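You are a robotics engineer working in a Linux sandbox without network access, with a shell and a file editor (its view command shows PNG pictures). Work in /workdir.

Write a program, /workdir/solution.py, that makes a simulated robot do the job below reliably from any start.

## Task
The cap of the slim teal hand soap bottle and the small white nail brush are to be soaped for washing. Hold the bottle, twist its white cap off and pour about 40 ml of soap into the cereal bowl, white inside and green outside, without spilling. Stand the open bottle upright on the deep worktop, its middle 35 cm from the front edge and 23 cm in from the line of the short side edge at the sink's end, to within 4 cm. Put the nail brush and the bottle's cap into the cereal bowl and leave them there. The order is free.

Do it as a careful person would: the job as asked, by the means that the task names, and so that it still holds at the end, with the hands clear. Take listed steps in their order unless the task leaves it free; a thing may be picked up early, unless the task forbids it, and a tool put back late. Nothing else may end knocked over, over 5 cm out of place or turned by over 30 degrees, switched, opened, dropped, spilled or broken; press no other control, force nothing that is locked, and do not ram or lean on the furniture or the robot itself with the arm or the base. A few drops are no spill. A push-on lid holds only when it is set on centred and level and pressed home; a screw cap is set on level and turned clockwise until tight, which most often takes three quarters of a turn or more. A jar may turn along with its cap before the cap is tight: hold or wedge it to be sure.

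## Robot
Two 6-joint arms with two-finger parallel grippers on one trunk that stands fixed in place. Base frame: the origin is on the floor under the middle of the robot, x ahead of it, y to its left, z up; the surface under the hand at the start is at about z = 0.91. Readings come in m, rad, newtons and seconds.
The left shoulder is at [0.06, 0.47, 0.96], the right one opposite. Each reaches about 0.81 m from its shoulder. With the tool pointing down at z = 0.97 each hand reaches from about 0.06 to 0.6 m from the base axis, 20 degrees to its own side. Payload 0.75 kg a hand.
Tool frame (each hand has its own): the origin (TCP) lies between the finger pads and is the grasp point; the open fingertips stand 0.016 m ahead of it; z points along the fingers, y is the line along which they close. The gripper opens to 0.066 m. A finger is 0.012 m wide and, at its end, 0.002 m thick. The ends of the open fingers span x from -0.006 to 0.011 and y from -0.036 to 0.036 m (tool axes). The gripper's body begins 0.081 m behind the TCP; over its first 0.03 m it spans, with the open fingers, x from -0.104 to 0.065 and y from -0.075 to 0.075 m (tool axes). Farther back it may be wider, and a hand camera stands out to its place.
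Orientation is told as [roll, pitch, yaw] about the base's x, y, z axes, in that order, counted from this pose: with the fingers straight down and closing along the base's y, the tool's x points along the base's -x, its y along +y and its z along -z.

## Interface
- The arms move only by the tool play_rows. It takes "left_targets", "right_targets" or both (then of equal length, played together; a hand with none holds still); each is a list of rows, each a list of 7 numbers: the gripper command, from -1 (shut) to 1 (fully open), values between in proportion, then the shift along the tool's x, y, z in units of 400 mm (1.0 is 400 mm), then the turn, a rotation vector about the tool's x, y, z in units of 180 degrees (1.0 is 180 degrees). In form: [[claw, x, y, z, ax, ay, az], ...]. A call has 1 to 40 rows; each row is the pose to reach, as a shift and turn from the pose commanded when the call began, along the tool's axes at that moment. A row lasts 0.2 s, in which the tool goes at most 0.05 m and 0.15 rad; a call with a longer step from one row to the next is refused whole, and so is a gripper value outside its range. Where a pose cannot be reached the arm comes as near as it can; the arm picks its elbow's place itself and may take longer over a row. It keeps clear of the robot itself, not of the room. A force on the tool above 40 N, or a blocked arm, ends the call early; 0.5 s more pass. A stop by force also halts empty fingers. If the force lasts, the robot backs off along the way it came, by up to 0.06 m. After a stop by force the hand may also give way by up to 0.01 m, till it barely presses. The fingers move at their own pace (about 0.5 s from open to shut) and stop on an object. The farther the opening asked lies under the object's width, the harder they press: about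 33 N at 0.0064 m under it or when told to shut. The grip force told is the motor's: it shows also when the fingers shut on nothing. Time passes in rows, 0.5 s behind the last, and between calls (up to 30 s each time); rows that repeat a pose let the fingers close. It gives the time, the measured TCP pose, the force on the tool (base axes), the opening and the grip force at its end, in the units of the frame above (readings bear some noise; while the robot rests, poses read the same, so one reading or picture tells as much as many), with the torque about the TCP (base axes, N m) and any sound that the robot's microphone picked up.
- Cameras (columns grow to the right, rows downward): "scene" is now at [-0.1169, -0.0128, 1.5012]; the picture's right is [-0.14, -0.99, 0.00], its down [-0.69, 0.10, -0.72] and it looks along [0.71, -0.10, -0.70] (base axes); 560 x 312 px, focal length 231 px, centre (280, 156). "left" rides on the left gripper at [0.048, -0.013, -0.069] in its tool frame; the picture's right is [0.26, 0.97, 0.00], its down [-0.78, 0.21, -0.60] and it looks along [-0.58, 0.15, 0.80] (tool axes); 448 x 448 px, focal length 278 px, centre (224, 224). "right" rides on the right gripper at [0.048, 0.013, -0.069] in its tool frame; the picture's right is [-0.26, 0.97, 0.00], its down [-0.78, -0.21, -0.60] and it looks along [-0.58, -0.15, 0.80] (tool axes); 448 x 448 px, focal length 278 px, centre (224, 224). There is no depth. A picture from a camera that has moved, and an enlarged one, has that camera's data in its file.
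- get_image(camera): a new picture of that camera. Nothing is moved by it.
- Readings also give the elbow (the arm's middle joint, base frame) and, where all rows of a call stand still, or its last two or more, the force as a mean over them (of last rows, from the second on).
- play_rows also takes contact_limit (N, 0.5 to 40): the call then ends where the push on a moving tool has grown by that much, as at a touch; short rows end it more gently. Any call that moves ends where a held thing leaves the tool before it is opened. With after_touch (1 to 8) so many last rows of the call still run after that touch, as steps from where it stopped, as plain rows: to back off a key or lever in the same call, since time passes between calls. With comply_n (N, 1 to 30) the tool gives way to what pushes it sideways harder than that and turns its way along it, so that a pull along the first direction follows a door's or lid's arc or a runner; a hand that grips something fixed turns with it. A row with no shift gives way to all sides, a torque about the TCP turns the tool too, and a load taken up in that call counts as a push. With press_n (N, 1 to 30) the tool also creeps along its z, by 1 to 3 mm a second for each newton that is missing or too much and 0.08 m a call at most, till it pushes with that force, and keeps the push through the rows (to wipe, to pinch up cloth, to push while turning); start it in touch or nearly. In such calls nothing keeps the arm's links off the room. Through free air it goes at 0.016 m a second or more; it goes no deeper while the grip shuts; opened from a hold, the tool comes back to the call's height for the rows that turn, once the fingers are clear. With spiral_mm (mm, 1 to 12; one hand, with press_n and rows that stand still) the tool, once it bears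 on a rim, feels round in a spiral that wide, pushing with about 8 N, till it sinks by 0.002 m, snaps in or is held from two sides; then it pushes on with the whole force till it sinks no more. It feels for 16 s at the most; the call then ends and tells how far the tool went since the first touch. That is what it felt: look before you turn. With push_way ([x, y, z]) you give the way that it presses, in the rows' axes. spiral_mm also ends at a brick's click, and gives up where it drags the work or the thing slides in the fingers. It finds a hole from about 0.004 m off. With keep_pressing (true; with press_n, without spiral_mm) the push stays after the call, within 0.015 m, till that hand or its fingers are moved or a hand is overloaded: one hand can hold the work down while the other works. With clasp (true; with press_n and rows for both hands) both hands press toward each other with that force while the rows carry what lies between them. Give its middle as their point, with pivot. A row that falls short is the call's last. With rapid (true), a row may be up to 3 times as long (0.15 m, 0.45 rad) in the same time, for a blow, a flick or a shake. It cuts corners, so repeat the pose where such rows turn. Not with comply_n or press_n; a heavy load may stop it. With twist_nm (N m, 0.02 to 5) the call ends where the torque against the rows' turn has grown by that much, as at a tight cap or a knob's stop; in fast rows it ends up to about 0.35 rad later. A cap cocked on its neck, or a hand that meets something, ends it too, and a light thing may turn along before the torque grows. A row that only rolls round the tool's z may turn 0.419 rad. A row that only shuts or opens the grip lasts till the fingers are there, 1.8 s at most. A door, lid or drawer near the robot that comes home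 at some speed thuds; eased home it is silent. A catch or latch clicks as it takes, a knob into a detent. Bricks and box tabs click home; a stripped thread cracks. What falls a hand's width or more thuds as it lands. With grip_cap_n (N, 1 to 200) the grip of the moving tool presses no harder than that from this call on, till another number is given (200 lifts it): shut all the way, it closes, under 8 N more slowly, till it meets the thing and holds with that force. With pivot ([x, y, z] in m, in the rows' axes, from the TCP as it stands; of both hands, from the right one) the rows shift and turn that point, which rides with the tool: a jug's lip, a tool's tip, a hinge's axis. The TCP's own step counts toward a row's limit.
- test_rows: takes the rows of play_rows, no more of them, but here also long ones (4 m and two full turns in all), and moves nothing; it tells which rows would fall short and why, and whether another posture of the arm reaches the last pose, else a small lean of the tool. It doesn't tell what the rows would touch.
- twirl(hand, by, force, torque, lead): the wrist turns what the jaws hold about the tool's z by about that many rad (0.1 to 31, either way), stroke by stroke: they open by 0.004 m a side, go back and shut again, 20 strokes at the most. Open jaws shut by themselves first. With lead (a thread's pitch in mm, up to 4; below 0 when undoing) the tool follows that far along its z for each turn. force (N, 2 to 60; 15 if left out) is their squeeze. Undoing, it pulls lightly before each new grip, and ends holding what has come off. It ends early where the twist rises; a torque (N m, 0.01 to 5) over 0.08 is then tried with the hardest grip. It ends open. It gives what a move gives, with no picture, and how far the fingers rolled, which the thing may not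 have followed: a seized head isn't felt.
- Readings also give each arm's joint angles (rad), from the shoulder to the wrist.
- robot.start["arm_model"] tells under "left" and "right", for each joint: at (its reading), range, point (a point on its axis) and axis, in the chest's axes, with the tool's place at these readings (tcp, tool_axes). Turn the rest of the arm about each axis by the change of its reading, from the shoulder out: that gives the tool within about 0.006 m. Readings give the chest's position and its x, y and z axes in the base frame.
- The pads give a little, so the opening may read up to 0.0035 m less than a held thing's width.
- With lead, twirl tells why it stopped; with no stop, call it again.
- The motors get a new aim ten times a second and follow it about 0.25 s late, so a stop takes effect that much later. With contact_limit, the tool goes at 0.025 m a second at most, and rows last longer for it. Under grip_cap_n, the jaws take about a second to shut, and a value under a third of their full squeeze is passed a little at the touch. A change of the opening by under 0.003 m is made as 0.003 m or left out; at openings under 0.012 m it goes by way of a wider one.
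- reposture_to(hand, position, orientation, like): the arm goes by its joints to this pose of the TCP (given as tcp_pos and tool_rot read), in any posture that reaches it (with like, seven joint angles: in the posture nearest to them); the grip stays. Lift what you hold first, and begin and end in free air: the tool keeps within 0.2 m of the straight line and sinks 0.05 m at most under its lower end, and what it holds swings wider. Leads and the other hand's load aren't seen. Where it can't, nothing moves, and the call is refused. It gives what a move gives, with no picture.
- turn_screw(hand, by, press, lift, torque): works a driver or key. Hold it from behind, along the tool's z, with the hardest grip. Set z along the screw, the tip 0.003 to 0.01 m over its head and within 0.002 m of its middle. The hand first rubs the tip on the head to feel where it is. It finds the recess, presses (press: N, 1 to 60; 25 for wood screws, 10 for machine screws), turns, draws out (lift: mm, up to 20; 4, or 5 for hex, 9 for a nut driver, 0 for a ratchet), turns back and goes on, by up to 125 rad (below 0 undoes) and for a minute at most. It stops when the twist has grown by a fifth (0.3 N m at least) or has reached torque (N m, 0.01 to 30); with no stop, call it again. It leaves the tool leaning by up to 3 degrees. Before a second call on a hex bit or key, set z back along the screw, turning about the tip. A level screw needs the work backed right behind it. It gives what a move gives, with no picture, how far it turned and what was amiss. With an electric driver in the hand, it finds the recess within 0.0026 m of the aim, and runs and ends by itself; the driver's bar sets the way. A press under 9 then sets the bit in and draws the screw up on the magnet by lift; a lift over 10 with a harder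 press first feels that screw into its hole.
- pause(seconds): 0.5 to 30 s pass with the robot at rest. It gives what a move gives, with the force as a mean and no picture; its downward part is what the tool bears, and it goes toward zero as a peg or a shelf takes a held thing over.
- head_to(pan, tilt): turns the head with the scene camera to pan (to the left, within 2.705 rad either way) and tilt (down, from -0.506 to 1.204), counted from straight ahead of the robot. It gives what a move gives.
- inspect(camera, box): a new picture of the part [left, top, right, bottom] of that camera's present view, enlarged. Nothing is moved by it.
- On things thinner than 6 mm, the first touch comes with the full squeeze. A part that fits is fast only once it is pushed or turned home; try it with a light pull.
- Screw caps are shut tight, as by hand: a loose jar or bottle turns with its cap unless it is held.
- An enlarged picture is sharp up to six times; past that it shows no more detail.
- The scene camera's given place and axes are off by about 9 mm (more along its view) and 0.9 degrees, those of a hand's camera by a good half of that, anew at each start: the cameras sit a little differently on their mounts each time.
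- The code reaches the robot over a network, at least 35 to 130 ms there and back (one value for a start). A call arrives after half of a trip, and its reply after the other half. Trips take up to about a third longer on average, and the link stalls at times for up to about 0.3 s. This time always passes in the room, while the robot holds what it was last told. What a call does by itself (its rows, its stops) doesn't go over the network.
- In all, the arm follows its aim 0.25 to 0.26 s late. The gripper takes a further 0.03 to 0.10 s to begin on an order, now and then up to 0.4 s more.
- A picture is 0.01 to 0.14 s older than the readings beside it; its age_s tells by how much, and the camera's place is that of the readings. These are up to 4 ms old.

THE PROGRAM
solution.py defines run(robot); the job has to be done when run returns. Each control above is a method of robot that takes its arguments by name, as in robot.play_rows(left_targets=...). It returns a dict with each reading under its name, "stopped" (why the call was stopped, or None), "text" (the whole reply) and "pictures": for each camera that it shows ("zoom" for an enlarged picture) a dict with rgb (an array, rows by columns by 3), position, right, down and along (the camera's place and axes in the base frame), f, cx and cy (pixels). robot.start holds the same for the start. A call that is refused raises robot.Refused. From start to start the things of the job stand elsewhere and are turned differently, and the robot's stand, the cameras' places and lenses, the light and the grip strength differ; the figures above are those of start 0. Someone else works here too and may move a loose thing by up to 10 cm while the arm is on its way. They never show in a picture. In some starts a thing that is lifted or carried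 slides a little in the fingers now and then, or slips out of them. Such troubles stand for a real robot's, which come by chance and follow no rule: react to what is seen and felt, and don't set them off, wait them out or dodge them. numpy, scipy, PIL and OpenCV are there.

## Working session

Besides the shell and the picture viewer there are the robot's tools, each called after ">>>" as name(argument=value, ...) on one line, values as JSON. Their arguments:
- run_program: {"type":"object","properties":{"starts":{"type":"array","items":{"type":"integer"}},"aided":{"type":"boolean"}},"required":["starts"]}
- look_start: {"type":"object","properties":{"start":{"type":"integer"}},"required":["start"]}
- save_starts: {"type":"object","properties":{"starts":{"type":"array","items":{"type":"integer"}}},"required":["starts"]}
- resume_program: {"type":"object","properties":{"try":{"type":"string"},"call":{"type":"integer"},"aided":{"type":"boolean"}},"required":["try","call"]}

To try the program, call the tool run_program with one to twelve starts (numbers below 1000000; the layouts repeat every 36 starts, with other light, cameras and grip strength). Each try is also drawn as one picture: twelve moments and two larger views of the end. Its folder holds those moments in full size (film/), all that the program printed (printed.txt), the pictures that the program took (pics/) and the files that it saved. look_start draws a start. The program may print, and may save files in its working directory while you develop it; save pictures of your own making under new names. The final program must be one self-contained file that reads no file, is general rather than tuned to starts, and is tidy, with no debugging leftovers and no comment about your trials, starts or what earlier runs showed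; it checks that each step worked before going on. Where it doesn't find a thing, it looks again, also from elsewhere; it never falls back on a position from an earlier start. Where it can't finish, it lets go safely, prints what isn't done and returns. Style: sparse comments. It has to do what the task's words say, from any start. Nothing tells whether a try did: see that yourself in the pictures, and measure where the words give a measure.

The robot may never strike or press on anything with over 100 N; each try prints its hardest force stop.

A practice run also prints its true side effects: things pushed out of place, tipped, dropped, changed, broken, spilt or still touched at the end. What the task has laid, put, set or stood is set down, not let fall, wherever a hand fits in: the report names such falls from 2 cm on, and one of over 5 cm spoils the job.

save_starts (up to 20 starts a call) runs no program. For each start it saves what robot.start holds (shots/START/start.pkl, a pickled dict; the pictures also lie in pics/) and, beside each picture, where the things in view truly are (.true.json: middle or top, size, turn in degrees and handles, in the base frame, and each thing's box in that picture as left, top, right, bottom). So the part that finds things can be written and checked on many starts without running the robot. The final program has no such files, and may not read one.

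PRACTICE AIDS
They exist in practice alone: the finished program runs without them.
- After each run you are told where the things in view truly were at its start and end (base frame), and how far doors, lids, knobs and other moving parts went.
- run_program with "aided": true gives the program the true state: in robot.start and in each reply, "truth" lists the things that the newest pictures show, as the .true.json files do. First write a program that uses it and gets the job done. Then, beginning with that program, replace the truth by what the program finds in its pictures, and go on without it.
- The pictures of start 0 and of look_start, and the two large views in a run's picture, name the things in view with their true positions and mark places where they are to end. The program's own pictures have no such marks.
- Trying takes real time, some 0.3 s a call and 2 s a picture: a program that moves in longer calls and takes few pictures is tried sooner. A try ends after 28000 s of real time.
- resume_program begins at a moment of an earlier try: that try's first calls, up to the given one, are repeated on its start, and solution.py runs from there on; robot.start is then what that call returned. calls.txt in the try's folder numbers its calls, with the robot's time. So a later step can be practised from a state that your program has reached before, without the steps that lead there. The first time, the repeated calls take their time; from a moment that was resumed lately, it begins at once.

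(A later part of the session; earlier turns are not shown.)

```bash
cd /workdir; cat src/f_find.py src/g_room.py
```

```text
# ---------------------------------------------------------------- finding

# The stretch of worktop, from its corner, that is searched and worked on.
WORK_DEPTH, WORK_WIDTH = 0.46, 0.58
UNSEEN = 0.3


def grid(low, high, step):
    """Points on the worktop's level that cover a rectangle, by rows of x and columns of y."""
    x, y = np.meshgrid(*[np.arange(low[k], high[k] + step / 2, step) for k in (0, 1)], indexing="ij")
    return np.stack([x, y, np.full_like(x, TABLE)], -1)


def best_fit(view, clear, thing, poses, shifts, step):
    """A score and the pose, among these and their shifts, whose silhouette has evidence within and none around."""
    best, middle = (-1.0, poses[0]), poses[0].apply(thing.middle)
    if not view.shows(middle, -view.size[0] / 3):
        return best
    scale = view.pixels_per_metre(middle)
    layers = blur(np.dstack([(thing.evidence(view) - UNSEEN) * clear, clear]), max(0.4 * step * scale, 0.5))
    for pose in poses:
        parts = thing.parts_at(pose)
        weights, normal = view.outline(parts, 0.008 * scale)
        edge, outward = weights @ np.vstack(parts), normal @ view.pose.R[:, :2].T
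        means = [view.read(layers, np.vstack([edge + gap * outward for gap in gaps]) + shifts[:, None]).mean(1)
                 for gaps in ((-0.004, -0.008), (0.005, 0.011))]
        inner, outer = [UNSEEN + mean[:, 0] / np.maximum(mean[:, 1], ENOUGH_SEEN) for mean in means]
        score = (inner - 1.5 * outer) * (0.85 + 0.15 * means[0][:, 1])
        k = np.argmax(score)
        if score[k] > best[0]:
            best = float(score[k]), pose.shifted(shifts[k])
    return best


def search(view, clear, thing, centre, reach, step, yaws):
    """The same for standing poses within reach of a place."""
    shifts = grid([-reach] * 2, [reach] * 2, step).reshape(-1, 3) * [1, 1, 0]
    return best_fit(view, clear, thing, [standing(*centre[:2], yaw) for yaw in yaws], shifts, step)


def fit_held(view, clear, thing, tool):
    """The pose in the tool of a thing that may have slid between the fingers, and how sure the fit is."""
    def slid(hold, x):
        return Pose([x[0], 0.0, x[1]], turn(Y, x[2])) * hold

    along, out = choices(np.arange(-0.024, 0.061, 0.004), np.arange(-0.028, 0.029, 0.004))
    poses = [tool * slid(thing.hold, [0, 0, angle]) for angle in np.arange(-5, 6) * 0.07]
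    score, pose = best_fit(view, clear, thing, poses, np.column_stack([along, 0 * along, out]) @ tool.R.T, 0.004)
    rough, scale = tool.inv() * pose, view.pixels_per_metre(tool.p)
    x, share = snap(view, thing.edges(view), lambda x: thing.parts_at(tool * slid(rough, x)), np.zeros(3),
                    [0.006, 0.006, 0.06], [max(r * scale, 2.0) for r in (0.005, 0.003, 0.002)], clear)
    return slid(rough, x), score * share


def fit_standing(view, thing, *guesses):
    """The standing pose whose outline lies best on the edges in the view, and the share of it that does."""
    scale = view.pixels_per_metre(guesses[0].p + thing.middle)
    reaches = [max(r * scale, 2.0) for r in (0.006, 0.004, 0.002, 0.0015)]
    turns, slack = ((0.0, -0.25, 0.25), 0.2) if len(thing.yaws) > 1 else ((0.0,), 1e-4)
    edges = thing.edges(view)
    fits = [snap(view, edges, lambda x: thing.parts_at(standing(*x)), [*pose.p[:2], pose.yaw() + t, 0.0],
                 [0.01, 0.01, slack, 0.002], reaches, view.clear) for pose in guesses for t in turns]
    x, share = max(fits, key=lambda fit: fit[1])
    return standing(*x[:3]), share


def fit_rim(view, bowl):
    """The bowl's pose with the height left free, and the share of the rim that lies on an edge."""
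    reaches = [max(r * view.pixels_per_metre(bowl.p), 2.0) for r in (0.012, 0.006, 0.004, 0.002, 0.0015)]
    place, share = snap(view, view.pale, lambda x: [RIM + x], bowl.p, [0.012] * 3, reaches, view.clear)
    return Pose(place), share


def worktop_tint(view):
    """The commonest colour on the worktop's level in front of the robot, or None where too little shows."""
    points = grid((0.3, -0.3), (0.65, 0.5), 0.01).reshape(-1, 3)
    colours = np.log(view.read(blur(view.rgb, 1.5), points) + 4)
    colours = colours[view.shows(points, 4) & (colours[:, 1] > np.log(45))]
    if len(colours) < 200:
        return None
    traits = np.column_stack([colours[:, 1] / 0.25, (colours[:, ::2] - colours[:, 1:2]) / 0.05])
    near = cdist(traits[::8], traits) < 1
    return np.exp(np.median(colours[near[near.sum(1).argmax()]], 0)) - 4


def find_corner(view):
    """The worktop's front corner at the sink's end, where it stands out against the wooden fronts, or None."""
    step, rounded_edge = 0.002, 0.023
    points = grid((0.1, -0.7), (0.65, 0.6), step)
    bare, wood = view.read(view.bare, points), view.read(ramp(view.red, 0.15, 0.35), points)

    def strip(image, x0, x1, y0, y1):
        size = [int(round(d / step)) for d in (x1 - x0, y1 - y0)]
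        return ndimage.shift(ndimage.uniform_filter(image, size, mode="constant"),
                             (-(x0 + x1) / 2 / step, -(y0 + y1) / 2 / step), order=1)

    contrast = bare - wood
    front = strip(contrast, 0, 0.016, 0.02, 0.3) - strip(contrast, -0.016, 0, 0.02, 0.3)
    side = strip(contrast, 0.02, 0.17, 0, 0.012) - strip(contrast, 0.02, 0.17, -0.012, 0)
    score = np.sqrt(np.maximum(front, 0) * np.maximum(side, 0)) * ramp(strip(bare, -0.01, 0.12, -0.1, -0.03), 0.6, 0.2)
    k = np.unravel_index(np.argmax(score), score.shape)
    return points[k] + rounded_edge * X if score[k] > 0.6 else None


def soap_in_bowl(view, bowl, hidden):
    """Millilitres by how far the puddle climbs the bowl's wall; None where too little of it shows."""
    opening = cv2.erode(view.mask([bowl.apply(RIM)]), np.ones((5, 5))) > 0
    clear = np.float32(opening & ~hidden) * view.clear
    floor = bowl.apply(np.vstack([ring(r, r, 0.011, n=int(r * 2000)) for r in np.arange(1, 11) * 0.003]))
    floor = floor[view.read(clear, floor) > 0.9]
    if len(floor) < 50:
        return None
    soap = ramp(-view.red / max(np.percentile(view.read(-view.red, floor), 70), 0.45), 0.3, 0.7)
    covered = float(view.read(soap, floor).mean())
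    if covered < 0.85:
        return 15.0 * covered
    ml = np.arange(13.5, 100)
    levels = zip(np.interp(ml, WALL_ML, WALL_RADIUS), np.interp(ml, WALL_ML, WALL_HEIGHT))
    wall = bowl.apply(np.vstack([ring(r, r, z, n=48) for r, z in levels]))
    seen = view.read(clear, wall).reshape(len(ml), -1).min(0) > 0.9
    climbed = view.read(soap, wall).reshape(len(ml), -1).sum(0)[seen]
    return 13.0 + float(np.median(climbed)) if len(climbed) > 5 else None


def lies_in_soap(view, bowl, thing):
    """Whether something of the thing's size breaks the puddle's surface near where it was let go."""
    soap = (view.teal > 0.5) & (view.mask([bowl.apply(RIM)]) > 0)
    if not soap.any():
        return False
    puddle = cv2.fillConvexPoly(np.zeros_like(view.teal), cv2.convexHull(cv2.findNonZero(np.uint8(soap))), 1.0)
    middle, reach = thing.sunk_at.apply(thing.middle), thing.radius + 0.02
    points = grid(middle - reach, middle + reach, 0.002) + 0.02 * UP
    return view.read(puddle * view.clear * ~soap, points).sum() * 0.002 ** 2 > 0.4 * thing.footprint


class Eyes:
    """The three cameras, with their mounting errors taken out."""

    def __init__(self, body):
        self.body = body
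        self.mount = {camera: Pose(np.zeros(3)) for camera in ("scene", *HANDS)}
        self.tint, self.whole = {}, None

    def raw(self, camera):
        return View(self.body.call("get_image", camera=camera)["pictures"][camera])

    def placed(self, camera, view):
        view.pose, view.close = view.pose * self.mount[camera], camera in HANDS
        if view.close:
            view.pose = self.body.arms[camera].error() * view.pose
        if self.tint.get(camera) is None:
            self.tint[camera] = worktop_tint(view)
        tints = [self.tint[c] for c in (camera, *self.tint) if self.tint[c] is not None]
        if not tints:
            raise Trouble("the worktop isn't in view")
        arms = [arm_balls(hand, arm.joints(), arm.width()) for hand, arm in self.body.arms.items() if not view.close]
        return view.grade(tints[0], [ball for centres, radii in arms for ball in zip(centres[0], radii)])

    def look(self, camera):
        return self.placed(camera, self.raw(camera))

    def face(self, pan, tilt):
        """Turns the head and squares its camera with the room's lines."""
        self.body.call("head_to", pan=pan, tilt=tilt)
        view = self.raw("scene")
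        fix = room_rotation([view], 0.04)
        if fix is not None:
            self.mount["scene"] = Pose(self.mount["scene"].p, view.pose.R.T @ fix @ view.pose.R)
        self.whole = self.placed("scene", view)
        return self.whole

    def shift_head(self, d):
        self.mount["scene"] = self.mount["scene"].shifted(self.mount["scene"].R @ self.whole.pose.R.T @ d)
        self.whole.pose = self.whole.pose.shifted(d)

    def zoom(self, point, width):
        """An enlarged picture from the head, about width metres across at the point."""
        size = self.whole.size
        half = size / 2 * np.clip(width * self.whole.pixels_per_metre(point) / size[0], 1 / 6, 0.99)
        middle = np.clip(self.whole.project(point), half, size - half)
        reply = self.body.call("inspect", camera="scene", box=[*(middle - half).tolist(), *(middle + half).tolist()])
        return self.placed("scene", View(reply["pictures"]["zoom"]))


def fit_cap(view, seat, reach):
    """How far the cap's top is from where that pose puts it, and the share of its edge that shows."""
    disc = seat.apply(ring(CAP_RADIUS - 0.0004, CAP_RADIUS - 0.0004, CAP_HEIGHT))
    top = disc.mean(0)
    scale = view.pixels_per_metre(top)
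    hues = blur(view.hues, 0.0004 * scale)
    steps = np.arange(-reach, reach + 1e-4, 0.001)
    across, down, depth = choices(steps, steps, (-0.4 * reach, 0.0, 0.4 * reach))
    shifts = np.column_stack([across, down]) @ view.pose.R[:, :2].T + depth[:, None] * unit(top - view.pose.p)
    core, inner, outer = [view.read(hues, top + size * (disc - top) + shifts[:, None]) for size in (0.4, 0.88, 1.12)]
    edge = np.tanh(np.linalg.norm(inner - outer, axis=2) / 0.3) - np.tanh(np.linalg.norm(inner - core, axis=2) / 0.3)
    whiteness = ramp(view.blue, 0.0, 0.1) * (1 - view.teal) * view.clear
    white = view.read(whiteness, top + 0.7 * (disc - top) + shifts[:, None])
    score = edge.mean(1) + 0.5 * white.mean(1) - 4 * np.linalg.norm(shifts, axis=1)
    return snap(view, 1.5 * view.hues, lambda x: [disc + x], shifts[np.argmax(score)], [0.012] * 3,
                [max(r * scale, 2.0) for r in (0.002, 0.0012, 0.001)])


# ---------------------------------------------------------------- keeping clear

Way = namedtuple("Way", "score hand joints poses")
PARK = np.array([0.0, -0.5, 1.75, 0.0, 1.6, 0.0])
FOREARM_SHARES, FOREARM_RADII = np.array([0.0, 0.16, 0.33, 0.5, 0.7, 0.9]), [0.05, 0.055, 0.055, 0.04, 0.035, 0.035]
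BOWL_SECTION = np.vstack([np.linspace((0, WALL_HEIGHT[0]), (WALL_RADIUS[0], WALL_HEIGHT[0]), 10),
                          np.column_stack([WALL_RADIUS + 0.001, WALL_HEIGHT])[::-3]])
CELL = 0.004
SLIDE = 0.06
CLEARANCES = np.array([0.03, 0.008])


def hand_balls(hand, opening):
    """Balls (x, y, z, radius) that fill a hand, in its tool frame. The fingertips may pass closer than the rest."""
    finger = [(0.002, 0.001, 0.012, -0.006), (0.002, 0.002, -0.004, 0.002)]
    finger += [(k * x, y, z, r) for k in (-1, 1) for x, y, z, r in
               ((0.008, 0.006, -0.025, 0.008), (0.014, 0.012, -0.05, 0.014), (0.012, 0.02, -0.072, 0.018))]
    fingers = [(x, k * (opening / 2 + y), z, r) for k in (-1, 1) for x, y, z, r in finger]
    rail = [(x, y, -0.096, 0.019) for x in (-0.014, 0.014) for y in (-0.058, -0.02, 0.02, 0.058)]
    camera = [(0.05, -0.013 * SIDE[hand], -0.078, 0.017)]
    motor = [(-0.055, 0, -0.115, 0.022), (-0.09, -0.008, -0.112, 0.025), (-0.09, 0.008, -0.112, 0.025)]
    return np.array(fingers + rail + camera + motor + [(0, 0, z, 0.035) for z in (-0.13, -0.165)])


def arm_balls(hand, q, opening, load=None):
    """Centres, for each row of joint angles, and radii of the balls of an arm and of what it holds."""
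    elbow, wrist, tool = arm_points(hand, np.atleast_2d(q))
    own = hand_balls(hand, opening)
    if load:
        own = np.vstack([own, np.column_stack(load[0].balls_at(load[1]))])
    forearm = wrist[:, None] + FOREARM_SHARES[:, None] * (elbow - wrist)[:, None]
    return np.concatenate([tool.apply(own[:, :3]), forearm], 1), np.append(own[:, 3], FOREARM_RADII)


def ball_gap(balls, others):
    """For each row of balls, the least distance from the others."""
    centres, radii = balls
    gaps = cdist(centres.reshape(-1, 3), others[0].reshape(-1, 3)) - others[1]
    return (gaps.min(1).reshape(centres.shape[:-1]) - radii).min(-1)


def ease(margin, gap=1.0):
    """From 0 (won't do) to 1 (ample room for the joints and round the hand)."""
    return np.minimum(ramp(margin, 0.1, 0.35), ramp(gap, 0.004, 0.025))


class Room:
    """What the arms have to keep clear of."""

    def __init__(self, arms, bowl, loose):
        self.arms, self.bowl, self.loose = arms, bowl, loose
        self.corner, self.bare, self.layers = None, None, []

    def chart(self, view, corner):
        """Whatever isn't bare worktop or a thing of the job is clutter: low where the work is, taller around it."""
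        self.corner = corner
        points = grid(corner - 0.1, corner + [0.8, 1.3, 0], CELL)
        x, y, _ = np.moveaxis(points - corner, -1, 0)
        known = [part for thing in self.loose if thing.pose for part in thing.parts_at(thing.pose) +
                 [thing.pose.apply(ring(thing.radius, thing.radius, 0))]]
        if self.bowl.pose:
            known.append(self.bowl.pose.apply(np.vstack([RIM, ring(0.07, 0.07, 0.01)])))
        free = np.maximum(view.bare, cv2.dilate(view.mask(known), np.ones((9, 9))) / np.float32(255))
        used = ndimage.binary_opening((view.read(free, points) < 0.5) & (x > 0.02) & (y > 0.02), np.ones((3, 3)))
        bulky = ndimage.binary_opening(used & (view.read(view.pale, points) < 0.3), np.ones((4, 4)))
        bulky |= ndimage.binary_erosion(ndimage.binary_fill_holes(used), np.ones((17, 17)))
        heights = {0.05: bulky, 0.11: used & (y > WORK_WIDTH + 0.03), 0.27: used & (x > WORK_DEPTH + 0.04) | (x > 0.6)}
        self.layers = [(top, np.float32(ndimage.distance_transform_edt(~cells) * CELL))
                       for top, cells in heights.items() if cells.any()]
        self.bare = np.float32(ndimage.distance_transform_edt(~used & (x > 0) & (y > 0)) * CELL)

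    def cells(self, image, points):
        return sample(image, (points - self.corner + 0.1)[..., 1::-1] / CELL)

    def load(self, hand):
        return next(((thing, thing.hold) for thing in self.loose if thing.hand == hand), None)

    def present(self, hand):
        arm = self.arms[hand]
        return arm_balls(hand, arm.aim, arm.width(), self.load(hand))

    def standing_things(self, but=None):
        return [thing for thing in self.loose if thing.pose and not thing.hand and thing is not but]

    def on_worktop(self, but=None):
        """The same, and the bowl."""
        return [self.bowl] * bool(self.bowl.pose and self.bowl is not but) + self.standing_things(but)

    def whereabouts(self, thing):
        return self.arms[thing.hand].pose() * thing.hold if thing.hand else thing.pose

    def could_meet(self, hand, path, thing):
        """For each row of joint angles, whether the thing could be in the arm's way if someone had moved it."""
        centres, radii = arm_balls(hand, path, FULL_OPENING, self.load(hand))
        near = np.linalg.norm((centres - thing.pose.p)[..., :2], axis=-1) - radii < thing.radius + 0.11
        return (near & (centres[..., 2] - radii < TABLE + thing.height + 0.02)).any(-1)

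    def gap(self, balls, but=None):
        """For each row of balls, the least distance from the worktop and what stands on it."""
        points, radii = balls
        height = points[..., 2] - TABLE
        gaps = height
        for top, distance in self.layers:
            gaps = np.minimum(gaps, np.hypot(self.cells(distance, points), np.maximum(height - top, 0)))
        if self.bowl.pose:
            section = np.stack([np.linalg.norm((points - self.bowl.pose.p)[..., :2], axis=-1), height], -1)
            gaps = np.minimum(gaps, cdist(section.reshape(-1, 2), BOWL_SECTION).min(1).reshape(gaps.shape))
        things = [ball_gap(balls, thing.balls_at(thing.pose)) for thing in self.standing_things(but)]
        return np.min([(gaps - radii).min(-1), *things], 0)

    def slid_gap(self, bottle, poses):
        """The same for a held bottle, were it to slide down to its shoulder in the fingers."""
        return self.gap(bottle.balls_at(poses * Pose(-SLIDE * UP)), bottle)

    def elbow_room(self, thing, places):
        """How far a thing at these places would stand from the other things of the job."""
        gaps = [np.linalg.norm((places - t.pose.p)[..., :2], axis=-1) - t.radius for t in self.on_worktop(thing)]
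        return np.min([np.ones(len(places)), *gaps], 0) - thing.radius

    def rate(self, hand, poses, opening, but=None, load=None, spare=None):
        """The way through an array of tool poses, or None; spare(balls) may tell of one more gap."""
        tracks = [q for q in (track(hand, poses, bend) for bend in (1, -1)) if q is not None]
        if not tracks:
            return None
        q = max(tracks, key=lambda q: ease(joint_margin(q).min()) + 0.1 * (q[0, 4] * self.arms[hand].aim[4] > 0))
        balls = arm_balls(hand, q, opening, load)
        gap = min(self.gap(balls, but).min(), spare(balls).min() if spare else 1.0)
        score = float(ease(joint_margin(q).min(), gap))
        return Way(score, hand, q, poses) if score > 0 else None

    def best_way(self, hand, ends, likings, judge, opening, but=None):
        """The best of the ways that judge(end) finds for an array of tool poses, or None."""
        q = [solve_arm(hand, ends, bend) for bend in (1, -1)]
        q = np.where((joint_margin(q[0]) > joint_margin(q[1]))[:, None], *q)
        bounds = np.where(ease(joint_margin(q)) > 0, ease(joint_margin(q)) + likings, -np.inf)
        order = np.argsort(-bounds)[:np.isfinite(bounds).sum()]
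        best, floor, judged = None, -np.inf, 0
        for batch in np.split(order, np.arange(300, len(order), 300)):
            if not len(batch) or bounds[batch[0]] <= floor or judged > 300:
                break
            room = ease(joint_margin(q[batch]), self.gap(arm_balls(hand, q[batch], opening), but))
            for bound, k in sorted(zip((room + likings[batch])[room > 0], batch[room > 0]), reverse=True):
                if bound > floor:
                    way, judged = judge(ends[k]), judged + 1
                    if way and way.score + likings[k] > floor:
                        best = way._replace(score=way.score + likings[k])
                        floor = best.score + 0.02
        return best

    def route(self, hand, goal):
        """Rows of joint angles that lead to the goal, with the bottle kept fairly upright, or None."""
        arm, load, other = self.arms[hand], self.load(hand), self.present(OTHER[hand])
        bottle = load and isinstance(load[0], Bottle)
        most_tilt = np.pi if not bottle else 1.0 if load[0].capped else 0.55

        def gaps(q):
            balls = arm_balls(hand, q, max(arm.width(), arm.opening()), load)
            slid = self.slid_gap(load[0], tool_at(hand, np.atleast_2d(q)) * load[1]) if bottle else 1.0
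            return np.array([np.min([self.gap(balls), ball_gap(balls, other)]), np.min(slid)])

        def tilt(q):
            return np.arccos(np.clip((tool_at(hand, q) * load[1]).R[..., 2, 2], -1, 1)).max() if load else 0.0

        ends = [tool_at(hand, q) for q in (arm.aim, goal)]
        halfway = through(ends, 0.15, 0.7, WRIST)
        poses = [pose.shifted(up * UP + back * unit((SHOULDER[hand] - pose.p) * [1, 1, 0]))
                 for pose in ends + [halfway[k] for k in range(1, len(halfway.p) - 1)]
                 for up, back in ((0, 0), (0.05, 0), (0.11, 0), (0.18, 0), (0.03, 0.08), (0.11, 0.08), (0.2, 0.14))]
        stops = [q for pose in poses for q in (solve_arm(hand, pose, 1), solve_arm(hand, pose, -1))]
        stops += [np.array([q[0], -0.2, 0.2 + np.arccos(0.999 * end.R[2, 2]), q[3], np.copysign(0.2, q[4]), -q[3]])
                  for q, end in zip((arm.aim, goal), ends)]
        stops = np.array([arm.aim, goal, PARK] + [q for q in stops if joint_margin(q) > 0.09])
        least = [np.minimum(gaps(q) - 0.003, CLEARANCES) for q in stops[:2]] + [CLEARANCES] * (len(stops) - 2)
        tilts = [max(tilt(q) + 0.05, most_tilt) for q in stops[:2]] + [most_tilt] * (len(stops) - 2)
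        usable = [k for k, q in enumerate(stops) if k < 2 or tilt(q) < most_tilt and all(gaps(q) > CLEARANCES)]
        queue, reached = [(0.0, [0])], set()
        while queue:
            cost, path = heapq.heappop(queue)
            k = path[-1]
            if k in reached:
                continue
            if k:
                j = path[-2]
                line = joint_line(stops[j], stops[k], 0.04)
                if tilt(line) > max(tilts[j], tilts[k]) or any(gaps(line) < np.minimum(least[j], least[k])):
                    continue
            if k == 1:
                legs = zip(stops[path], stops[path[1:]])
                return np.vstack([joint_line(a, b, 0.05 if bottle else 0.08)[1:] for a, b in legs])
            reached.add(k)
            for j in set(usable) - reached:
                length = np.linalg.norm((stops[j] - stops[k]) * [1, 1, 0.7, 0.3, 0.4, 0.2])
                heapq.heappush(queue, (cost + 0.1 + length, path + [j]))
```

```bash
cd /workdir; cat src/h_plan.py src/i_seek.py
```

```text
# ---------------------------------------------------------------- ways of doing each step

POUR_TILTS = np.arange(0, 105, 7.5) * DEGREE
CAP_GRASP = Pose(CAP_SEAT.p + 0.0185 * UP, TOOL_DOWN)
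CAP_OPENING, CAP_STROKE = 0.042, 0.8


def lowered(thing, poses, floor):
    """The poses, raised or lowered till the thing rests on floor(level places, reach)."""
    centres, radii = thing.balls_at(poses)
    return poses.shifted((floor(centres, radii) + radii - centres[..., 2]).max(-1)[:, None] * UP)


def leaning(thing, hold, x, y, yaw, lean):
    """Poses of a held thing, tilted about the line along which the fingers close."""
    return standing(x, y, yaw) * Pose(np.zeros((len(x), 3)), turn(hold.R[1], lean))


def pouring(bowl, hold, style, tilts):
    """Tool poses that tip the bottle sideways with its lip over the bowl."""
    yaw, way, height, short = style
    R = turn(heading(yaw), way * tilts) @ turn(UP, yaw - bearing(hold.R[2]))
    over = RIM_HEIGHT + height + 0.165 * np.maximum(np.cos(tilts) - 0.12, 0)
    lips = bowl.p + 0.012 * heading(yaw - way * np.pi / 2) - short * heading(yaw) + over[:, None] * UP
    return Pose(lips - R @ LIP, R) * hold.inv()


def blocked(eye, points, balls):
    """Which of the points the balls hide from the eye."""
    centres, radii = balls[0].reshape(-1, 3) - eye, np.resize(balls[1], balls[0].size // 3)
    rays = (points - eye) / np.linalg.norm(points - eye, axis=1)[:, None]
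    return (np.sum(centres ** 2, 1) - (rays @ centres.T) ** 2 < (np.abs(radii) + 0.006) ** 2).any(1)


class Planner:
    """Finds, for each step, the way that leaves most room. Each method gives a Way or None."""

    def __init__(self, room, eyes):
        self.room, self.eyes = room, eyes

    def on_worktop(self, hand, thing, tool):
        """In along the fingers to a thing that stands on the worktop and up with it, or the same backward."""
        poses = through([tool.backed(thing.back), tool, tool.shifted(thing.lift * UP)])
        return self.room.rate(hand, poses, thing.opening, but=thing)

    def picks(self, thing, pose, hand, options):
        """The (way, grasp) pairs for taking the thing at that pose, best first."""
        found = []
        for grasp in options:
            tool = pose * grasp.tool
            if np.linalg.norm(tool.apply(WRIST) - SHOULDER[hand]) < UPPER_ARM + FOREARM:
                way = self.on_worktop(hand, thing, tool)
                if way:
                    score = way.score + grasp.liking - 0.12 * thing.tries[hand, grasp.kind]
                    found.append((way._replace(score=score), grasp))
        return sorted(found, key=lambda pair: -pair[0].score)

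    def set_down(self, hand, thing, hold, places, likings):
        k, yaw, lean = choices(range(len(places)), np.arange(24) * np.pi / 12, thing.leans)
        k = k.astype(int)
        poses = lowered(thing, leaning(thing, hold, *places[k, :2].T, yaw, lean), lambda centres, radii: TABLE)
        return self.room.best_way(hand, poses * hold.inv(), likings[k] - 0.5 * np.abs(lean),
                                  lambda tool: self.on_worktop(hand, thing, tool), thing.opening, thing)

    def to_goal(self, hand, bottle, hold):
        offsets = np.vstack([np.zeros(3), ring(0.01, 0.01, 0, n=8), ring(0.02, 0.02, 0, n=8)])
        places = self.room.corner + GOAL_FROM_CORNER + offsets
        free = (self.room.elbow_room(bottle, places) > 0.008) & (self.room.cells(self.room.bare, places) > 0.035)
        if free.any():
            return self.set_down(hand, bottle, hold, places[free], -35 * np.linalg.norm(offsets[free], axis=1))

    def aside(self, hand, thing, hold, takers):
        """Sets a thing down where one of the takers, (hand, grasps) pairs, can pick it up; with none, anywhere."""
        room = self.room
        places = grid(room.corner + 0.06, room.corner + [0.4, 0.5, 0], 0.035).reshape(-1, 3)
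        places = places[room.cells(room.bare, places) > thing.radius + 0.025]
        places = places[room.elbow_room(thing, places) > 0.03]
        if not len(places):
            return None
        likings = 4 * np.minimum(room.elbow_room(thing, places) - 0.11, 0)
        likings -= 0.3 * np.linalg.norm(places - room.arms[hand].aimed().p, axis=1)
        if not isinstance(thing, Bottle):
            likings += 4 * np.minimum(np.linalg.norm(places - room.corner - GOAL_FROM_CORNER, axis=1) - 0.16, 0)
        if not takers:
            return self.set_down(hand, thing, hold, places, likings)
        k, yaw, lean = choices(range(len(places)), np.arange(16) * np.pi / 8, thing.leans)
        k = k.astype(int)
        upright = standing(*places[k, :2].T, yaw)
        reach = [joint_margin(solve_arm(taker, upright * grasp.tool, 1 - 2 * side))
                 for taker, options in takers for grasp in options for side in (0, 1)]
        likings = likings[k] - 0.5 * np.abs(lean) - np.where(np.max(reach, 0) > 0.12, 0, np.inf)
        poses = lowered(thing, leaning(thing, hold, *places[k, :2].T, yaw, lean), lambda centres, radii: TABLE)

        def judge(tool):
            way, left = self.on_worktop(hand, thing, tool), self.left_at(thing, tool * hold)
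            onward = way and [pick.score for taker in takers for pick, _ in self.picks(thing, left, *taker)]
            return way._replace(score=min(way.score, max(onward))) if onward else None

        return room.best_way(hand, poses * hold.inv(), likings, judge, thing.opening, thing)

    @staticmethod
    def left_at(thing, pose):
        """Where a thing that is let go at that pose comes to stand."""
        return standing(*pose.apply(thing.middle)[:2], pose.yaw())

    def sunk_at(self, thing, pose):
        """Where a thing that is let go at that pose comes to lie in the bowl."""
        bowl = self.room.bowl.pose.p
        off = (pose.apply(thing.middle) - bowl) * [1, 1, 0]
        off = unit(off) * min(np.linalg.norm(off), max(0.034 - thing.radius, 0.008))
        return standing(*(bowl + off)[:2], pose.yaw(), WALL_HEIGHT[0])

    def into_bowl(self, hand, thing, hold):
        room, bowl = self.room, self.room.bowl.pose
        spots = bowl.apply(np.vstack([np.zeros(3), ring(0.012, 0.012, 0, n=6), ring(0.025, 0.025, 0, n=8),
                                      ring(0.04, 0.04, 0, n=10)]))
        k, yaw, lean, roll = choices(range(len(spots)), np.arange(16) * np.pi / 8, np.arange(-3, 4) / 4, (0, -0.3, 0.3))
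        poses = leaning(thing, hold, *spots[k.astype(int), :2].T, yaw, lean)
        poses = poses * Pose(np.zeros((len(k), 3)), turn(hold.R[2], roll)) * Pose(-thing.middle)

        def floor(centres, radii):
            out = np.linalg.norm((centres - bowl.p)[..., :2], axis=-1) + 0.6 * radii
            return TABLE + np.interp(out, WALL_RADIUS, WALL_HEIGHT) + 0.004

        poses = lowered(thing, poses, floor)
        likings = -0.3 * np.abs(lean) - 0.5 * np.abs(roll)
        if isinstance(thing, Cap):
            likings += 12 * np.minimum(np.linalg.norm(spots - bowl.p, axis=1), 0.025)[k.astype(int)] - 0.3
        k, spare = choices(range(len(k)), (0.0, 0.006, 0.012, 0.019))
        poses, likings = poses[k.astype(int)].shifted(spare[:, None] * UP), likings[k.astype(int)]
        for other in room.loose:
            if other.sunk_at and other is not thing:
                likings += 40 * np.minimum(ball_gap(thing.balls_at(poses), other.balls_at(other.sunk_at)) - 0.001, 0)
        fall = poses.apply(thing.middle)[:, 2] - thing.middle[2] - TABLE - WALL_HEIGHT[0]
        likings -= np.interp(fall, [0.009, 0.017, 0.04], [0, 0.2, 1.5], right=np.inf)
        rise, opening = (RIM_HEIGHT + 0.01) * UP, thing.loose_opening
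        return room.best_way(hand, poses * hold.inv(), likings, lambda tool: room.rate(
            hand, through([tool.shifted(rise), tool], 0.012), opening, thing), opening, thing)

    def pour(self, hand, bottle, hold):
        """The way's poses are the style that pouring takes; those that leave the puddle in view come first."""
        room, bowl, eye, best = self.room, self.room.bowl.pose, self.eyes.whole.pose.p, None
        puddle = bowl.apply(ring(0.043, 0.043, 0.019))
        puddle = puddle[(puddle - bowl.p) @ unit((bowl.p - eye) * [1, 1, 0]) > -0.012]
        swings = np.arange(-7, 8) * 0.15
        for height, short, swing, way in product((0.055, 0.07, 0.09), (0.0, 0.012, 0.024), swings, (1, -1)):
            liking = -8 * (height - 0.07) - 14 * (short - 0.012) - 0.1 * abs(swing)
            if best and best.score > 1 + liking:
                continue
            style = bearing(bowl.p - SHOULDER[hand]) + swing, way, height, short
            found = room.rate(hand, pouring(bowl, hold, style, POUR_TILTS), 0.03, bottle, (bottle, hold))
            if found:
                hidden = blocked(eye, puddle, arm_balls(hand, found.joints[10:13], 0.03, (bottle, hold)))
                score = found.score + liking - 0.7 * ramp(hidden.mean(), 0.1, 0.7)
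                if not best or score > best.score:
                    best = found._replace(score=score, poses=style)
        return best

    def on_cap(self, hand, bottle_pose, holder_balls):
        """Down on the cap and through a stroke; the way's poses are the seat halfway through the stroke."""
        best = None
        for roll in np.arange(12) * np.pi / 6:
            seat = bottle_pose * CAP_GRASP * Pose(np.zeros(3), turn(UP, roll))
            if seat.R[:, 0] @ (holder_balls[0][0, -6] - seat.p) > -0.1:
                continue
            a, b = [seat * Pose(np.zeros(3), turn(UP, angle)) for angle in (CAP_STROKE, -CAP_STROKE)]
            way = self.room.rate(hand, through([seat.backed(0.06), seat, a, seat, b, b.backed(0.05)], 0.03, 0.25),
                                 CAP_OPENING, spare=lambda balls: ball_gap(balls, holder_balls) + 0.016)
            if way and (not best or way.score > best.score):
                best = way._replace(poses=seat)
        return best

    def uncap(self, hand, bottle, hold):
        """Holds the bottle out to the other hand; the way's poses are that hand's way."""
        room, other = self.room, OTHER[hand]
        x, y, lift, swing, tilt = choices(room.corner[0] + np.arange(0.05, 0.26, 0.05), np.arange(-0.15, 0.21, 0.05),
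                                          (0.065, 0.085, 0.12), np.arange(-0.75, 0.8, 0.25), (0.0, 0.2, 0.4, 0.6))
        y = -SIDE[hand] * y
        yaw = np.arctan2(y - SHOULDER[hand][1], x - SHOULDER[hand][0]) + swing - bearing(hold.R[2])
        tipped = Pose(np.zeros((len(x), 3)), turn(unit(np.cross(UP, hold.R[2])), tilt))
        poses = standing(x, y, yaw, lift + 0.087) * tipped * Pose(-0.087 * UP)
        reach, own_reach = [np.linalg.norm(SHOULDER[h] - (poses * tool).apply(WRIST), axis=1)
                            for h, tool in ((other, CAP_GRASP), (hand, hold.inv()))]
        likings = -0.4 * tilt - 2 * lift - 0.3 * np.abs(swing) - 5 * np.maximum(room.corner[1] + 0.06 - y, 0)
        likings -= np.where(reach < 0.59, 0.4 * ramp(np.maximum(reach, own_reach), 0.55, 0.59), np.inf)

        def judge(tool):
            way = room.rate(hand, through([tool, tool]), 0.03, bottle, (bottle, hold),
                            lambda balls: room.slid_gap(bottle, through([tool, tool]) * hold) + 0.012)
            partner = way and self.on_cap(other, tool * hold, arm_balls(hand, way.joints[0], 0.03))
            return partner and way._replace(score=min(way.score, partner.score), poses=partner)

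        return room.best_way(hand, poses * hold.inv(), likings, judge, 0.03, bottle)

    def out_of_way(self, hand):
        """A posture that holds the bottle upright at the arm's own side."""
        thing, hold = self.room.load(hand)
        swing, reach, lift = choices((0.0, 0.25, 0.5, 0.75), (0.42, 0.5), (0.1, 0.16, 0.24))
        yaw = -SIDE[hand] * swing
        poses = standing(SHOULDER[hand][0] + reach * np.cos(yaw), SHOULDER[hand][1] + reach * np.sin(yaw),
                         yaw - bearing(hold.R[2]), lift)
        way = self.room.best_way(hand, poses * hold.inv(), -swing - lift, lambda tool: self.room.rate(
            hand, through([tool, tool]), 0.03, thing, (thing, hold), lambda b: self.room.gap(b) - 0.01), 0.03)
        return way.joints[0] if way else self.room.arms[hand].aim

    def viewpoint(self, hand, point, yaw):
        """Aims the hand's camera at a point from above, looking about along yaw."""
        swing, down, distance = choices(np.arange(-1.2, 1.3, 0.3), (0.5, 0.7, 0.9), (0.26, 0.32, 0.4))
        R = np.array([tool_axes(yaw + s, d + 0.64) for s, d in zip(swing, down)])
        ends = Pose(point - R @ np.array([0.048, 0, -0.069]) - distance[:, None] * (R @ np.array([-0.58, 0, 0.81])), R)
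        room, likings = self.room, -0.5 * np.abs(swing) - 0.3 * np.abs(down - 0.7) - distance

        def judge(tool):
            return room.rate(hand, through([tool, tool]), FULL_OPENING, None, room.load(hand),
                             lambda balls: room.gap(balls) - 0.02)

        return room.best_way(hand, ends, likings, judge, FULL_OPENING)


# ---------------------------------------------------------------- keeping track of things

STILL = 0.008


class Finder:
    """Finds the things of the job in pictures, knowing where the others are."""

    def __init__(self, room, eyes):
        self.room, self.eyes = room, eyes

    def clear_for(self, view, thing):
        """The pixels that neither the robot nor the other things of the job take up."""
        room, parts = self.room, []
        for other in [room.bowl, *room.loose]:
            pose = other is not thing and not other.astray and room.whereabouts(other)
            if pose and view.shows(pose.apply(other.middle), -view.size[0] / 3):
                parts += other.parts_at(pose)
        return view.clear * (cv2.dilate(view.mask(parts), np.ones((3, 3))) == 0)

    def close_up(self, thing, near):
        return self.eyes.zoom(near + thing.middle, 0.42)

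    def match(self, view, thing, near, reach):
        """The thing's likeliest pose within about that reach of a place, and how well it shows there."""
        clear = self.clear_for(view, thing)
        score, pose = search(view, clear, thing, near, reach, 0.004, thing.yaws)
        if np.abs(pose.p - near)[:2].max() > reach - 0.006:
            score, pose = search(view, clear, thing, pose.p, 0.024, 0.004, thing.yaws)
        pose, share = fit_standing(view, thing, pose)
        return pose, score * share

    def rematch(self, view, thing, old):
        """The same for a thing that should still stand at that pose."""
        reach = 0.004 if isinstance(thing, Bottle) else 0.016
        score, pose = search(view, self.clear_for(view, thing), thing, old.p, reach, 0.004, [old.yaw()])
        pose, share = fit_standing(view, thing, pose, old)
        return pose, score * share

    def proof_needed(self, view, thing, pose):
        """A thing that doesn't show its mark has to show better, above all among clutter."""
        room, marked = self.room, thing.marked(view, pose)
        if marked:
            return 0.3
        behind = view.on_level(view.project(pose.p + 0.02 * UP), TABLE)
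        if room.bare is None or room.cells(room.bare, pose.p) < 0.008 or room.cells(room.bare, behind) < 0.002:
            return 0.55 if marked is None else np.inf
        return 0.45 if marked is not None else 0.22 if thing.fallen else 0.3

    def spot(self, view, thing, near, reach):
        pose, proof = self.match(view, thing, near, reach)
        return pose if proof > self.proof_needed(view, thing, pose) else None

    def respot(self, view, thing):
        pose, proof = self.rematch(view, thing, thing.pose)
        return pose if proof > (0.12 if view.close else 0.18) and span(pose.p, thing.pose.p) < 0.02 else None

    def strayed(self, thing, old):
        """How far the head sees a thing from where it saw it before; None where too much is hidden to tell."""
        view = self.close_up(thing, old.p)
        pose, proof = self.match(view, thing, old.p, 0.08)
        off = min(span(pose.p, old.p), span(pose.p, thing.pose.p))
        doubtful = off > STILL and self.rematch(view, thing, old)[1] > 0.85 * proof
        return None if doubtful or proof < self.proof_needed(view, thing, pose) else off

    def from_head(self, thing, near, reach=0.04):
        return self.spot(self.close_up(thing, near), thing, near, reach)

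    def overview(self):
        return self.eyes.zoom(self.room.corner + [0.25, 0.3, 0.03], 0.95)

    def likely_poses(self, view, thing):
        corner, clear = self.room.corner, self.clear_for(view, thing)
        tiles = grid(corner + 0.06, corner + [WORK_DEPTH - 0.05, WORK_WIDTH, 0], 0.125).reshape(-1, 3)
        found = [search(view, clear, thing, tile, 0.064, 0.008, thing.yaws) for tile in tiles]
        found = sorted((f for f in found if f[0] > 0.2), key=lambda f: -f[0] - 0.2 * bool(thing.marked(view, f[1])))
        return [pose for _, pose in found[:5]]

    def scan(self, thing, view=None):
        """Tries the likeliest places of the work area that a view, or else the head, shows."""
        view = view or self.overview()
        for rough in self.likely_poses(view, thing):
            pose = self.spot(view, thing, rough.p, 0.04) if view.close else self.from_head(thing, rough.p)
            if pose:
                return pose

    def vacated(self, view, thing):
        """Whether bare worktop shows where the thing should be."""
        middle = thing.pose.apply(thing.middle)
        if not view.shows(middle, -view.size[0] / 8):
            return False
        depth = ndimage.distance_transform_edt(view.mask(thing.parts_at(thing.pose)))
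        core = depth > 0.15 * thing.radius * view.pixels_per_metre(middle)
        return core.any() and (view.bare * self.clear_for(view, thing))[core].mean() > (0.45 if view.close else 0.22)

    def moved(self, thing, hand=None):
        """Whether the head, or an empty hand, sees that a thing has left its place. One that is hidden hasn't."""
        view = self.close_up(thing, thing.pose.p)
        if self.respot(view, thing):
            return False
        pose = self.spot(view, thing, thing.pose.p, 0.1)
        if pose:
            return span(pose.p, thing.pose.p) > 0.02
        if self.vacated(view, thing):
            return True
        view = hand and not self.room.load(hand) and self.eyes.look(hand)
        return bool(view) and self.vacated(view, thing) and not self.respot(view, thing)

    def follow_rim(self, view):
        """Refits the bowl, of which much may be hidden; tells whether it still stands there."""
        bowl = self.room.bowl
        pose, share = fit_standing(view, bowl, bowl.pose)
        if share > 0.3:
            bowl.pose = pose
        return share > 0.3

    def gauge(self, bottle):
        """The millilitres in the bowl, or None where the puddle is hidden."""
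        bowl = self.room.bowl
        view = self.eyes.zoom(bowl.pose.p + 0.04 * UP, 0.3)
        pose, share = fit_rim(view, bowl.pose)
        if share < 0.3 or span(pose.p, bowl.pose.p) > 0.02:
            bowl.astray = True
            raise Trouble("the bowl isn't where it was")
        hidden = cv2.dilate(view.mask(bottle.parts_at(self.room.whereabouts(bottle))), np.ones((25, 25))) > 0
        return soap_in_bowl(view, pose, hidden)

    def hold_of(self, bottle):
        """The bottle's pose in the hand as the head sees it, or None where its broad side doesn't show."""
        tool, head = self.room.arms[bottle.hand].pose(), self.eyes.whole
        middle = (tool * bottle.hold).apply(bottle.middle)
        if abs(tool.R[:, 1] @ heading(bearing(middle - head.pose.p))) < 0.5 or not head.shows(middle, 20):
            return None
        view = self.eyes.zoom(middle, 0.42)
        hold, sureness = fit_held(view, self.clear_for(view, bottle), bottle, tool)
        return hold if sureness > 0.33 else None
```

```bash
cd /workdir; cat src/x_dev.py
```

```text
# ======== development logging ========
import pickle, time, traceback, builtins
np.set_printoptions(suppress=True, linewidth=200, precision=3)
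NAMES = {'bottle': 'hand soap bottle', 'cap': 'lid', 'nail brush': 'nail brush', 'bowl': 'cereal bowl'}
DEV = dict(n=0, truth={}, job=None, log=[], when={}, text=[], limit=900, share=0, score=0)
class Abort(BaseException): pass
def say(*a):
    j = DEV['job']; DEV['text'].append(' '.join(['[%3d %5.1f]' % (DEV['n'], j.body.state['time_s'])] + [str(x) for x in a]))
def print(*a):
    say('##', *a); builtins.print('%.0f' % DEV['job'].body.state['time_s'], *[str(x)[:110] for x in a])
def tr(name): return DEV['truth'].get(NAMES[name])
def err(thing, pose):
    t = tr(thing.name)
    if not t or not pose: return ''
    return 'err %s yaw %.0f' % (np.round((pose.p - t['centre'])[:2] * 1000), np.degrees(wrap(pose.yaw() - np.radians(t['yaw']), np.pi)) if len(thing.yaws) > 1 else 0)
_call = Body.call
def call(self, control, **kw):
    if self.state['time_s'] > DEV['limit']: raise Abort()
    DEV['n'] += 1
    r = _call(self, control, **kw)
    j = DEV['job']
    if r.get('stopped') or 'out of reach' in r.get('text', '') or 'sound' in r or 'heard' in r.get('text',''):
        say('!!', [np.round(j.arms[h].joints(), 2) for h in HANDS], control, r.get('stopped'), r.get('sound'), [l for l in r['text'].split('\n') if not l.startswith(('left_', 'right_', 'chest', 'head', 'time'))])
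    for h in HANDS:
        w = r.get(h + '_width'); load = j.room.load(h)
        if w is not None and load and abs(w - DEV.get('w' + h, w)) > 0.001: say('   width', h, load[0].name, DEV['w' + h], '->', w)
        if w is not None: DEV['w' + h] = w
    if control in ('get_image', 'inspect'):
        for t in r.get('truth', []):
            if t['name'] == 'deep worktop': DEV['top'] = t.get('top') or t.get('centre')
            if t['name'] in NAMES.values():
                th = next(x for x in (j.bottle, j.cap, j.brush, j.bowl) if NAMES[x.name] == t['name'])
                old = DEV['truth'].get(t['name']); DEV['truth'][t['name']] = dict(t, n=DEV['n'])
                hand = th.hand or (th is j.cap and j.bottle.capped and j.bottle.hand)
                if th.hand:
                    P = j.arms[th.hand].pose(); mid = {'bottle': .081, 'cap': .0075, 'nail brush': .019}[th.name]
                    d = (np.array(t['centre']) - (P * th.hold).apply(mid * UP)) @ P.R * 1000
                    tilt = np.degrees(np.arccos(np.clip((P * th.hold).R[2, 2], -1, 1)))
                    last = DEV['when'].get(th.name)
                    if last is None or np.abs(last - d).max() > 2.5:
                        say('   held', th.name, 'off (tool axes)', np.round(d), 'tilt true/own', t['tilt'], round(tilt), 'w', j.arms[th.hand].width()); DEV['when'][th.name] = d
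                elif old and not hand and th.name not in DEV['when'] and (np.abs(np.array(old['centre']) - t['centre']).max() > 0.003 or abs(old['tilt'] - t['tilt']) > 3):
                    say('   MOVED', th.name, old['centre'], '->', t['centre'], 'yaw', old['yaw'], t['yaw'], 'tilt', t['tilt'])
                elif not hand and th.name in DEV['when']:
                    del DEV['when'][th.name]; say('   left', th.name, t['centre'], 'yaw', t['yaw'], 'tilt', t['tilt'], 'meant', (th.pose or th.sunk_at).p)
    return r
Body.call = call
def wrapped(cls, name, fmt=None, pre=None):
    f = getattr(cls, name)
    def g(self, *a, **k):
        if pre: pre(self, *a)
        elif not fmt: say('>', name, *[getattr(x, 'name', x if isinstance(x, str) else '%.2f' % x.score if isinstance(x, Way) else '') for x in a])
        r = f(self, *a, **k)
        if fmt: fmt(self, r, *a)
        return r
    setattr(cls, name, g)
for n in ('prepare', 'pick', 'put_down', 'uncap', 'pour', 'stand_bottle', 'sink', 'check_result'): wrapped(Job, n)
_search, _fit, _fitcap = search, fit_standing, fit_cap
def search(*a):
    r = _search(*a); DEV['score'] = r[0]; return r
def fit_standing(*a):
    r = _fit(*a); DEV['share'], DEV['fit'] = r[1], r[0]; return r
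def keep(kind, view, **k):
    DEV['log'].append(dict(kind=kind, n=DEV['n'], rgb=view.rgb.astype(np.uint8), f=view.f, centre=view.centre, pose=(view.pose.p, view.pose.R), close=view.close,
                           tint=view.tint, arms=view.arms, truth=dict(DEV['truth']), **k))
_grade = View.grade
def grade(self, tint, arms=()):
    self.tint, self.arms = tint, arms; return _grade(self, tint, arms)
View.grade = grade
def fit_cap(view, seat, reach):
    r = _fitcap(view, seat, reach); t = tr('cap')
    say('   cap shift', np.round(r[0] @ seat.R * 1000, 1), 'share %.2f' % r[1], 'err', t and np.round((seat.apply(.0075 * UP) + r[0] - t['centre']) @ seat.R * 1000))
    keep('cap', view, reach=reach, seat=(seat.p, seat.R), shift=r[0]); return r
def _spot(self, r, view, thing, near, reach, least=0):
    e = err(thing, DEV['fit']); t = tr(thing.name)
    if view.close or not r or (t and span(r.p, t['centre']) > 0.012) or span(r.p, near) > 0.015:
        say('   spot' if reach else '   respot', thing.name, 'hand' if view.close else 'head', 'OK' if r else 'no', 'score %.2f share %.2f' % (DEV['score'], DEV['share']), 'shift', np.round((DEV['fit'].p - near)[:2] * 1000), e)
        keep('spot', view, thing=thing.name, near=near, reach=reach, fit=(DEV['fit'].p, DEV['fit'].R), ok=bool(r), capped=DEV['job'].bottle.capped)
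    if LEVEL and view.close and r and reach and thing.name == 'bottle' and thing.capped and not DEV.get('before'):
        DEV['before'] = level_shot(DEV['job'], min(HANDS, key=lambda h: np.linalg.norm(DEV['job'].arms[h].pose().p - view.pose.p)), view, r, 'before')
wrapped(Finder, 'spot', _spot)
wrapped(Finder, 'respot', lambda self, r, view, thing: _spot(self, r, view, thing, thing.pose.p, 0))
wrapped(Finder, 'strayed', lambda self, r, thing, old: (r is None or r > STILL) and say('   strayed', thing.name, r))
wrapped(Finder, 'vacated', lambda self, r, view, thing: r and say('   VACATED', thing.name, 'hand' if view.close else 'head'))
def _rim(self, r, view):
    if view.close or not r: say('   rim', 'hand' if view.close else 'head', r, 'share %.2f' % DEV['share'], err(self.room.bowl, DEV['fit']))
    keep('rim', view, fit=(DEV['fit'].p, DEV['fit'].R))
wrapped(Finder, 'follow_rim', _rim)
def _gauge(self, r, b):
    say('   gauge', r and round(r, 1), 'dip %.1f' % DEV.get('dip', 0), 'rim %.2f z %.1f' % (DEV['share'], DEV['rimz']))
wrapped(Finder, 'gauge', _gauge)
_held = fit_held
def fit_held(view, clear, thing, tool):
    r = _held(view, clear, thing, tool)
    say('   seat', np.round((r[0].apply(thing.middle) - thing.hold.apply(thing.middle)) * 1000), 'deg %.0f' % np.degrees(rot_vector(r[0].R @ thing.hold.R.T)[1]), 'sure %.2f' % r[1])
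    keep('held', view, thing=thing.name, tool=(tool.p, tool.R), hold=(thing.hold.p, thing.hold.R), fit=(r[0].p, r[0].R), capped=thing.capped)
    return r
_lies = lies_in_soap
def lies_in_soap(view, bowl, thing):
    r = _lies(view, bowl, thing); say('   in soap', thing.name, 'hand' if view.close else 'head', r)
    keep('sunk', view, thing=thing.name, fit=(bowl.p, bowl.R), at=(thing.sunk_at.p, thing.sunk_at.R)); return r
wrapped(Job, 'calibrate', lambda self, r, h: say('   zero', h, np.round(np.degrees(self.arms[h].zero), 1), 'mount', np.round(self.eyes.mount[h].p * 1000, 1)))
wrapped(Body, 'set_grip', lambda self, r, h, w: say('   grip', h, w, r, 'lag', np.round((self.arms[h].pose().p - self.arms[h].aimed().p) * 1000)))
wrapped(Spout, 'dip', lambda self, r, t: DEV.update(dip=np.degrees(t)))
def true_corner():
    t = DEV.get('top'); return np.array([t[0] - .39, t[1] - .65, .91]) if t else np.zeros(3)
def _errs(self, r):
    say('   errors corner', np.round((self.room.corner - true_corner())[:2] * 1000), *[t.name + ' ' + err(t, t.pose) for t in (self.bowl, self.bottle, self.brush)], 'head', np.round(self.eyes.mount['scene'].p * 1000, 1))
wrapped(Job, 'survey', _errs); wrapped(Job, 'align_head', _errs)
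_fitrim = fit_rim
def fit_rim(view, bowl):
    r = _fitrim(view, bowl); DEV['share'] = r[1]; DEV['rimz'] = (r[0].p[2] - TABLE) * 1000; keep('rim', view, fit=(r[0].p, r[0].R)); return r
def _move(self, r, hand, *poses):
    import sys
    f = sys._getframe(2)
    if f.f_code.co_name == 'lower':
        say('   down', np.round((self.arms[hand].aimed().p - f.f_locals['tool'].p)[2] * 1000), 'lag', np.round((self.arms[hand].pose().p - self.arms[hand].aimed().p) * 1000, 1))
wrapped(Body, 'move', _move)
def level_shot(job, hand, v, pose, tag):
    c = v.project(pose.apply(.07 * UP)); h = 0.1 * v.pixels_per_metre(pose.apply(.07 * UP)); c = np.clip(c, h, 448 - h)
    z = job.eyes.placed(hand, View(job.body.call('inspect', camera=hand, box=[*(c - h).tolist(), *(c + h).tolist()])['pictures']['zoom']))
    keep('level', z, tag=tag, thing='bottle', capped=job.bottle.capped, fit=(pose.p, pose.R)); return True
def level_after(job):
    b = job.bottle
    k = [(abs(wrap(b.pose.yaw() + f - bearing(b.pose.p - SHOULDER[h]))), h, b.pose.yaw() + f) for h in HANDS for f in (0, np.pi)]
    _, hand, yaw = min(k)
    v = job.look_from_hand(hand, b.pose.apply(b.middle), yaw)
    if v: level_shot(job, hand, v, job.finder.spot(v, b, b.pose.p, 0.03) or b.pose, 'after')
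    job.park(hand)
def run(robot):
    job = DEV['job'] = Job(robot)
    try:
        job.run()
        keep('end', job.eyes.zoom(job.bowl.pose.p + 0.04 * UP, 0.3), fit=(job.bowl.pose.p, job.bowl.pose.R)); job.eyes.look('scene')
        say('END poured', job.poured, 'goal', job.goal(), {k: (t['centre'], t['tilt']) for k, t in DEV['truth'].items()})
        builtins.print('END %.0f s, poured %.1f' % (job.body.state['time_s'], job.poured), 'off goal %.0f' % (1000 * span(np.array(tr('bottle')['centre']), true_corner() + GOAL_FROM_CORNER)) if tr('bottle') else '')
        if LEVEL and not job.bottle.hand: level_after(job)
    except BaseException as e:
        say(traceback.format_exc()); builtins.print('CRASH', repr(e))
    pickle.dump(DEV['log'], open('log.pkl', 'wb')); open('dev.txt', 'w').write('\n'.join(DEV['text']) + '\n')
LEVEL = True
```

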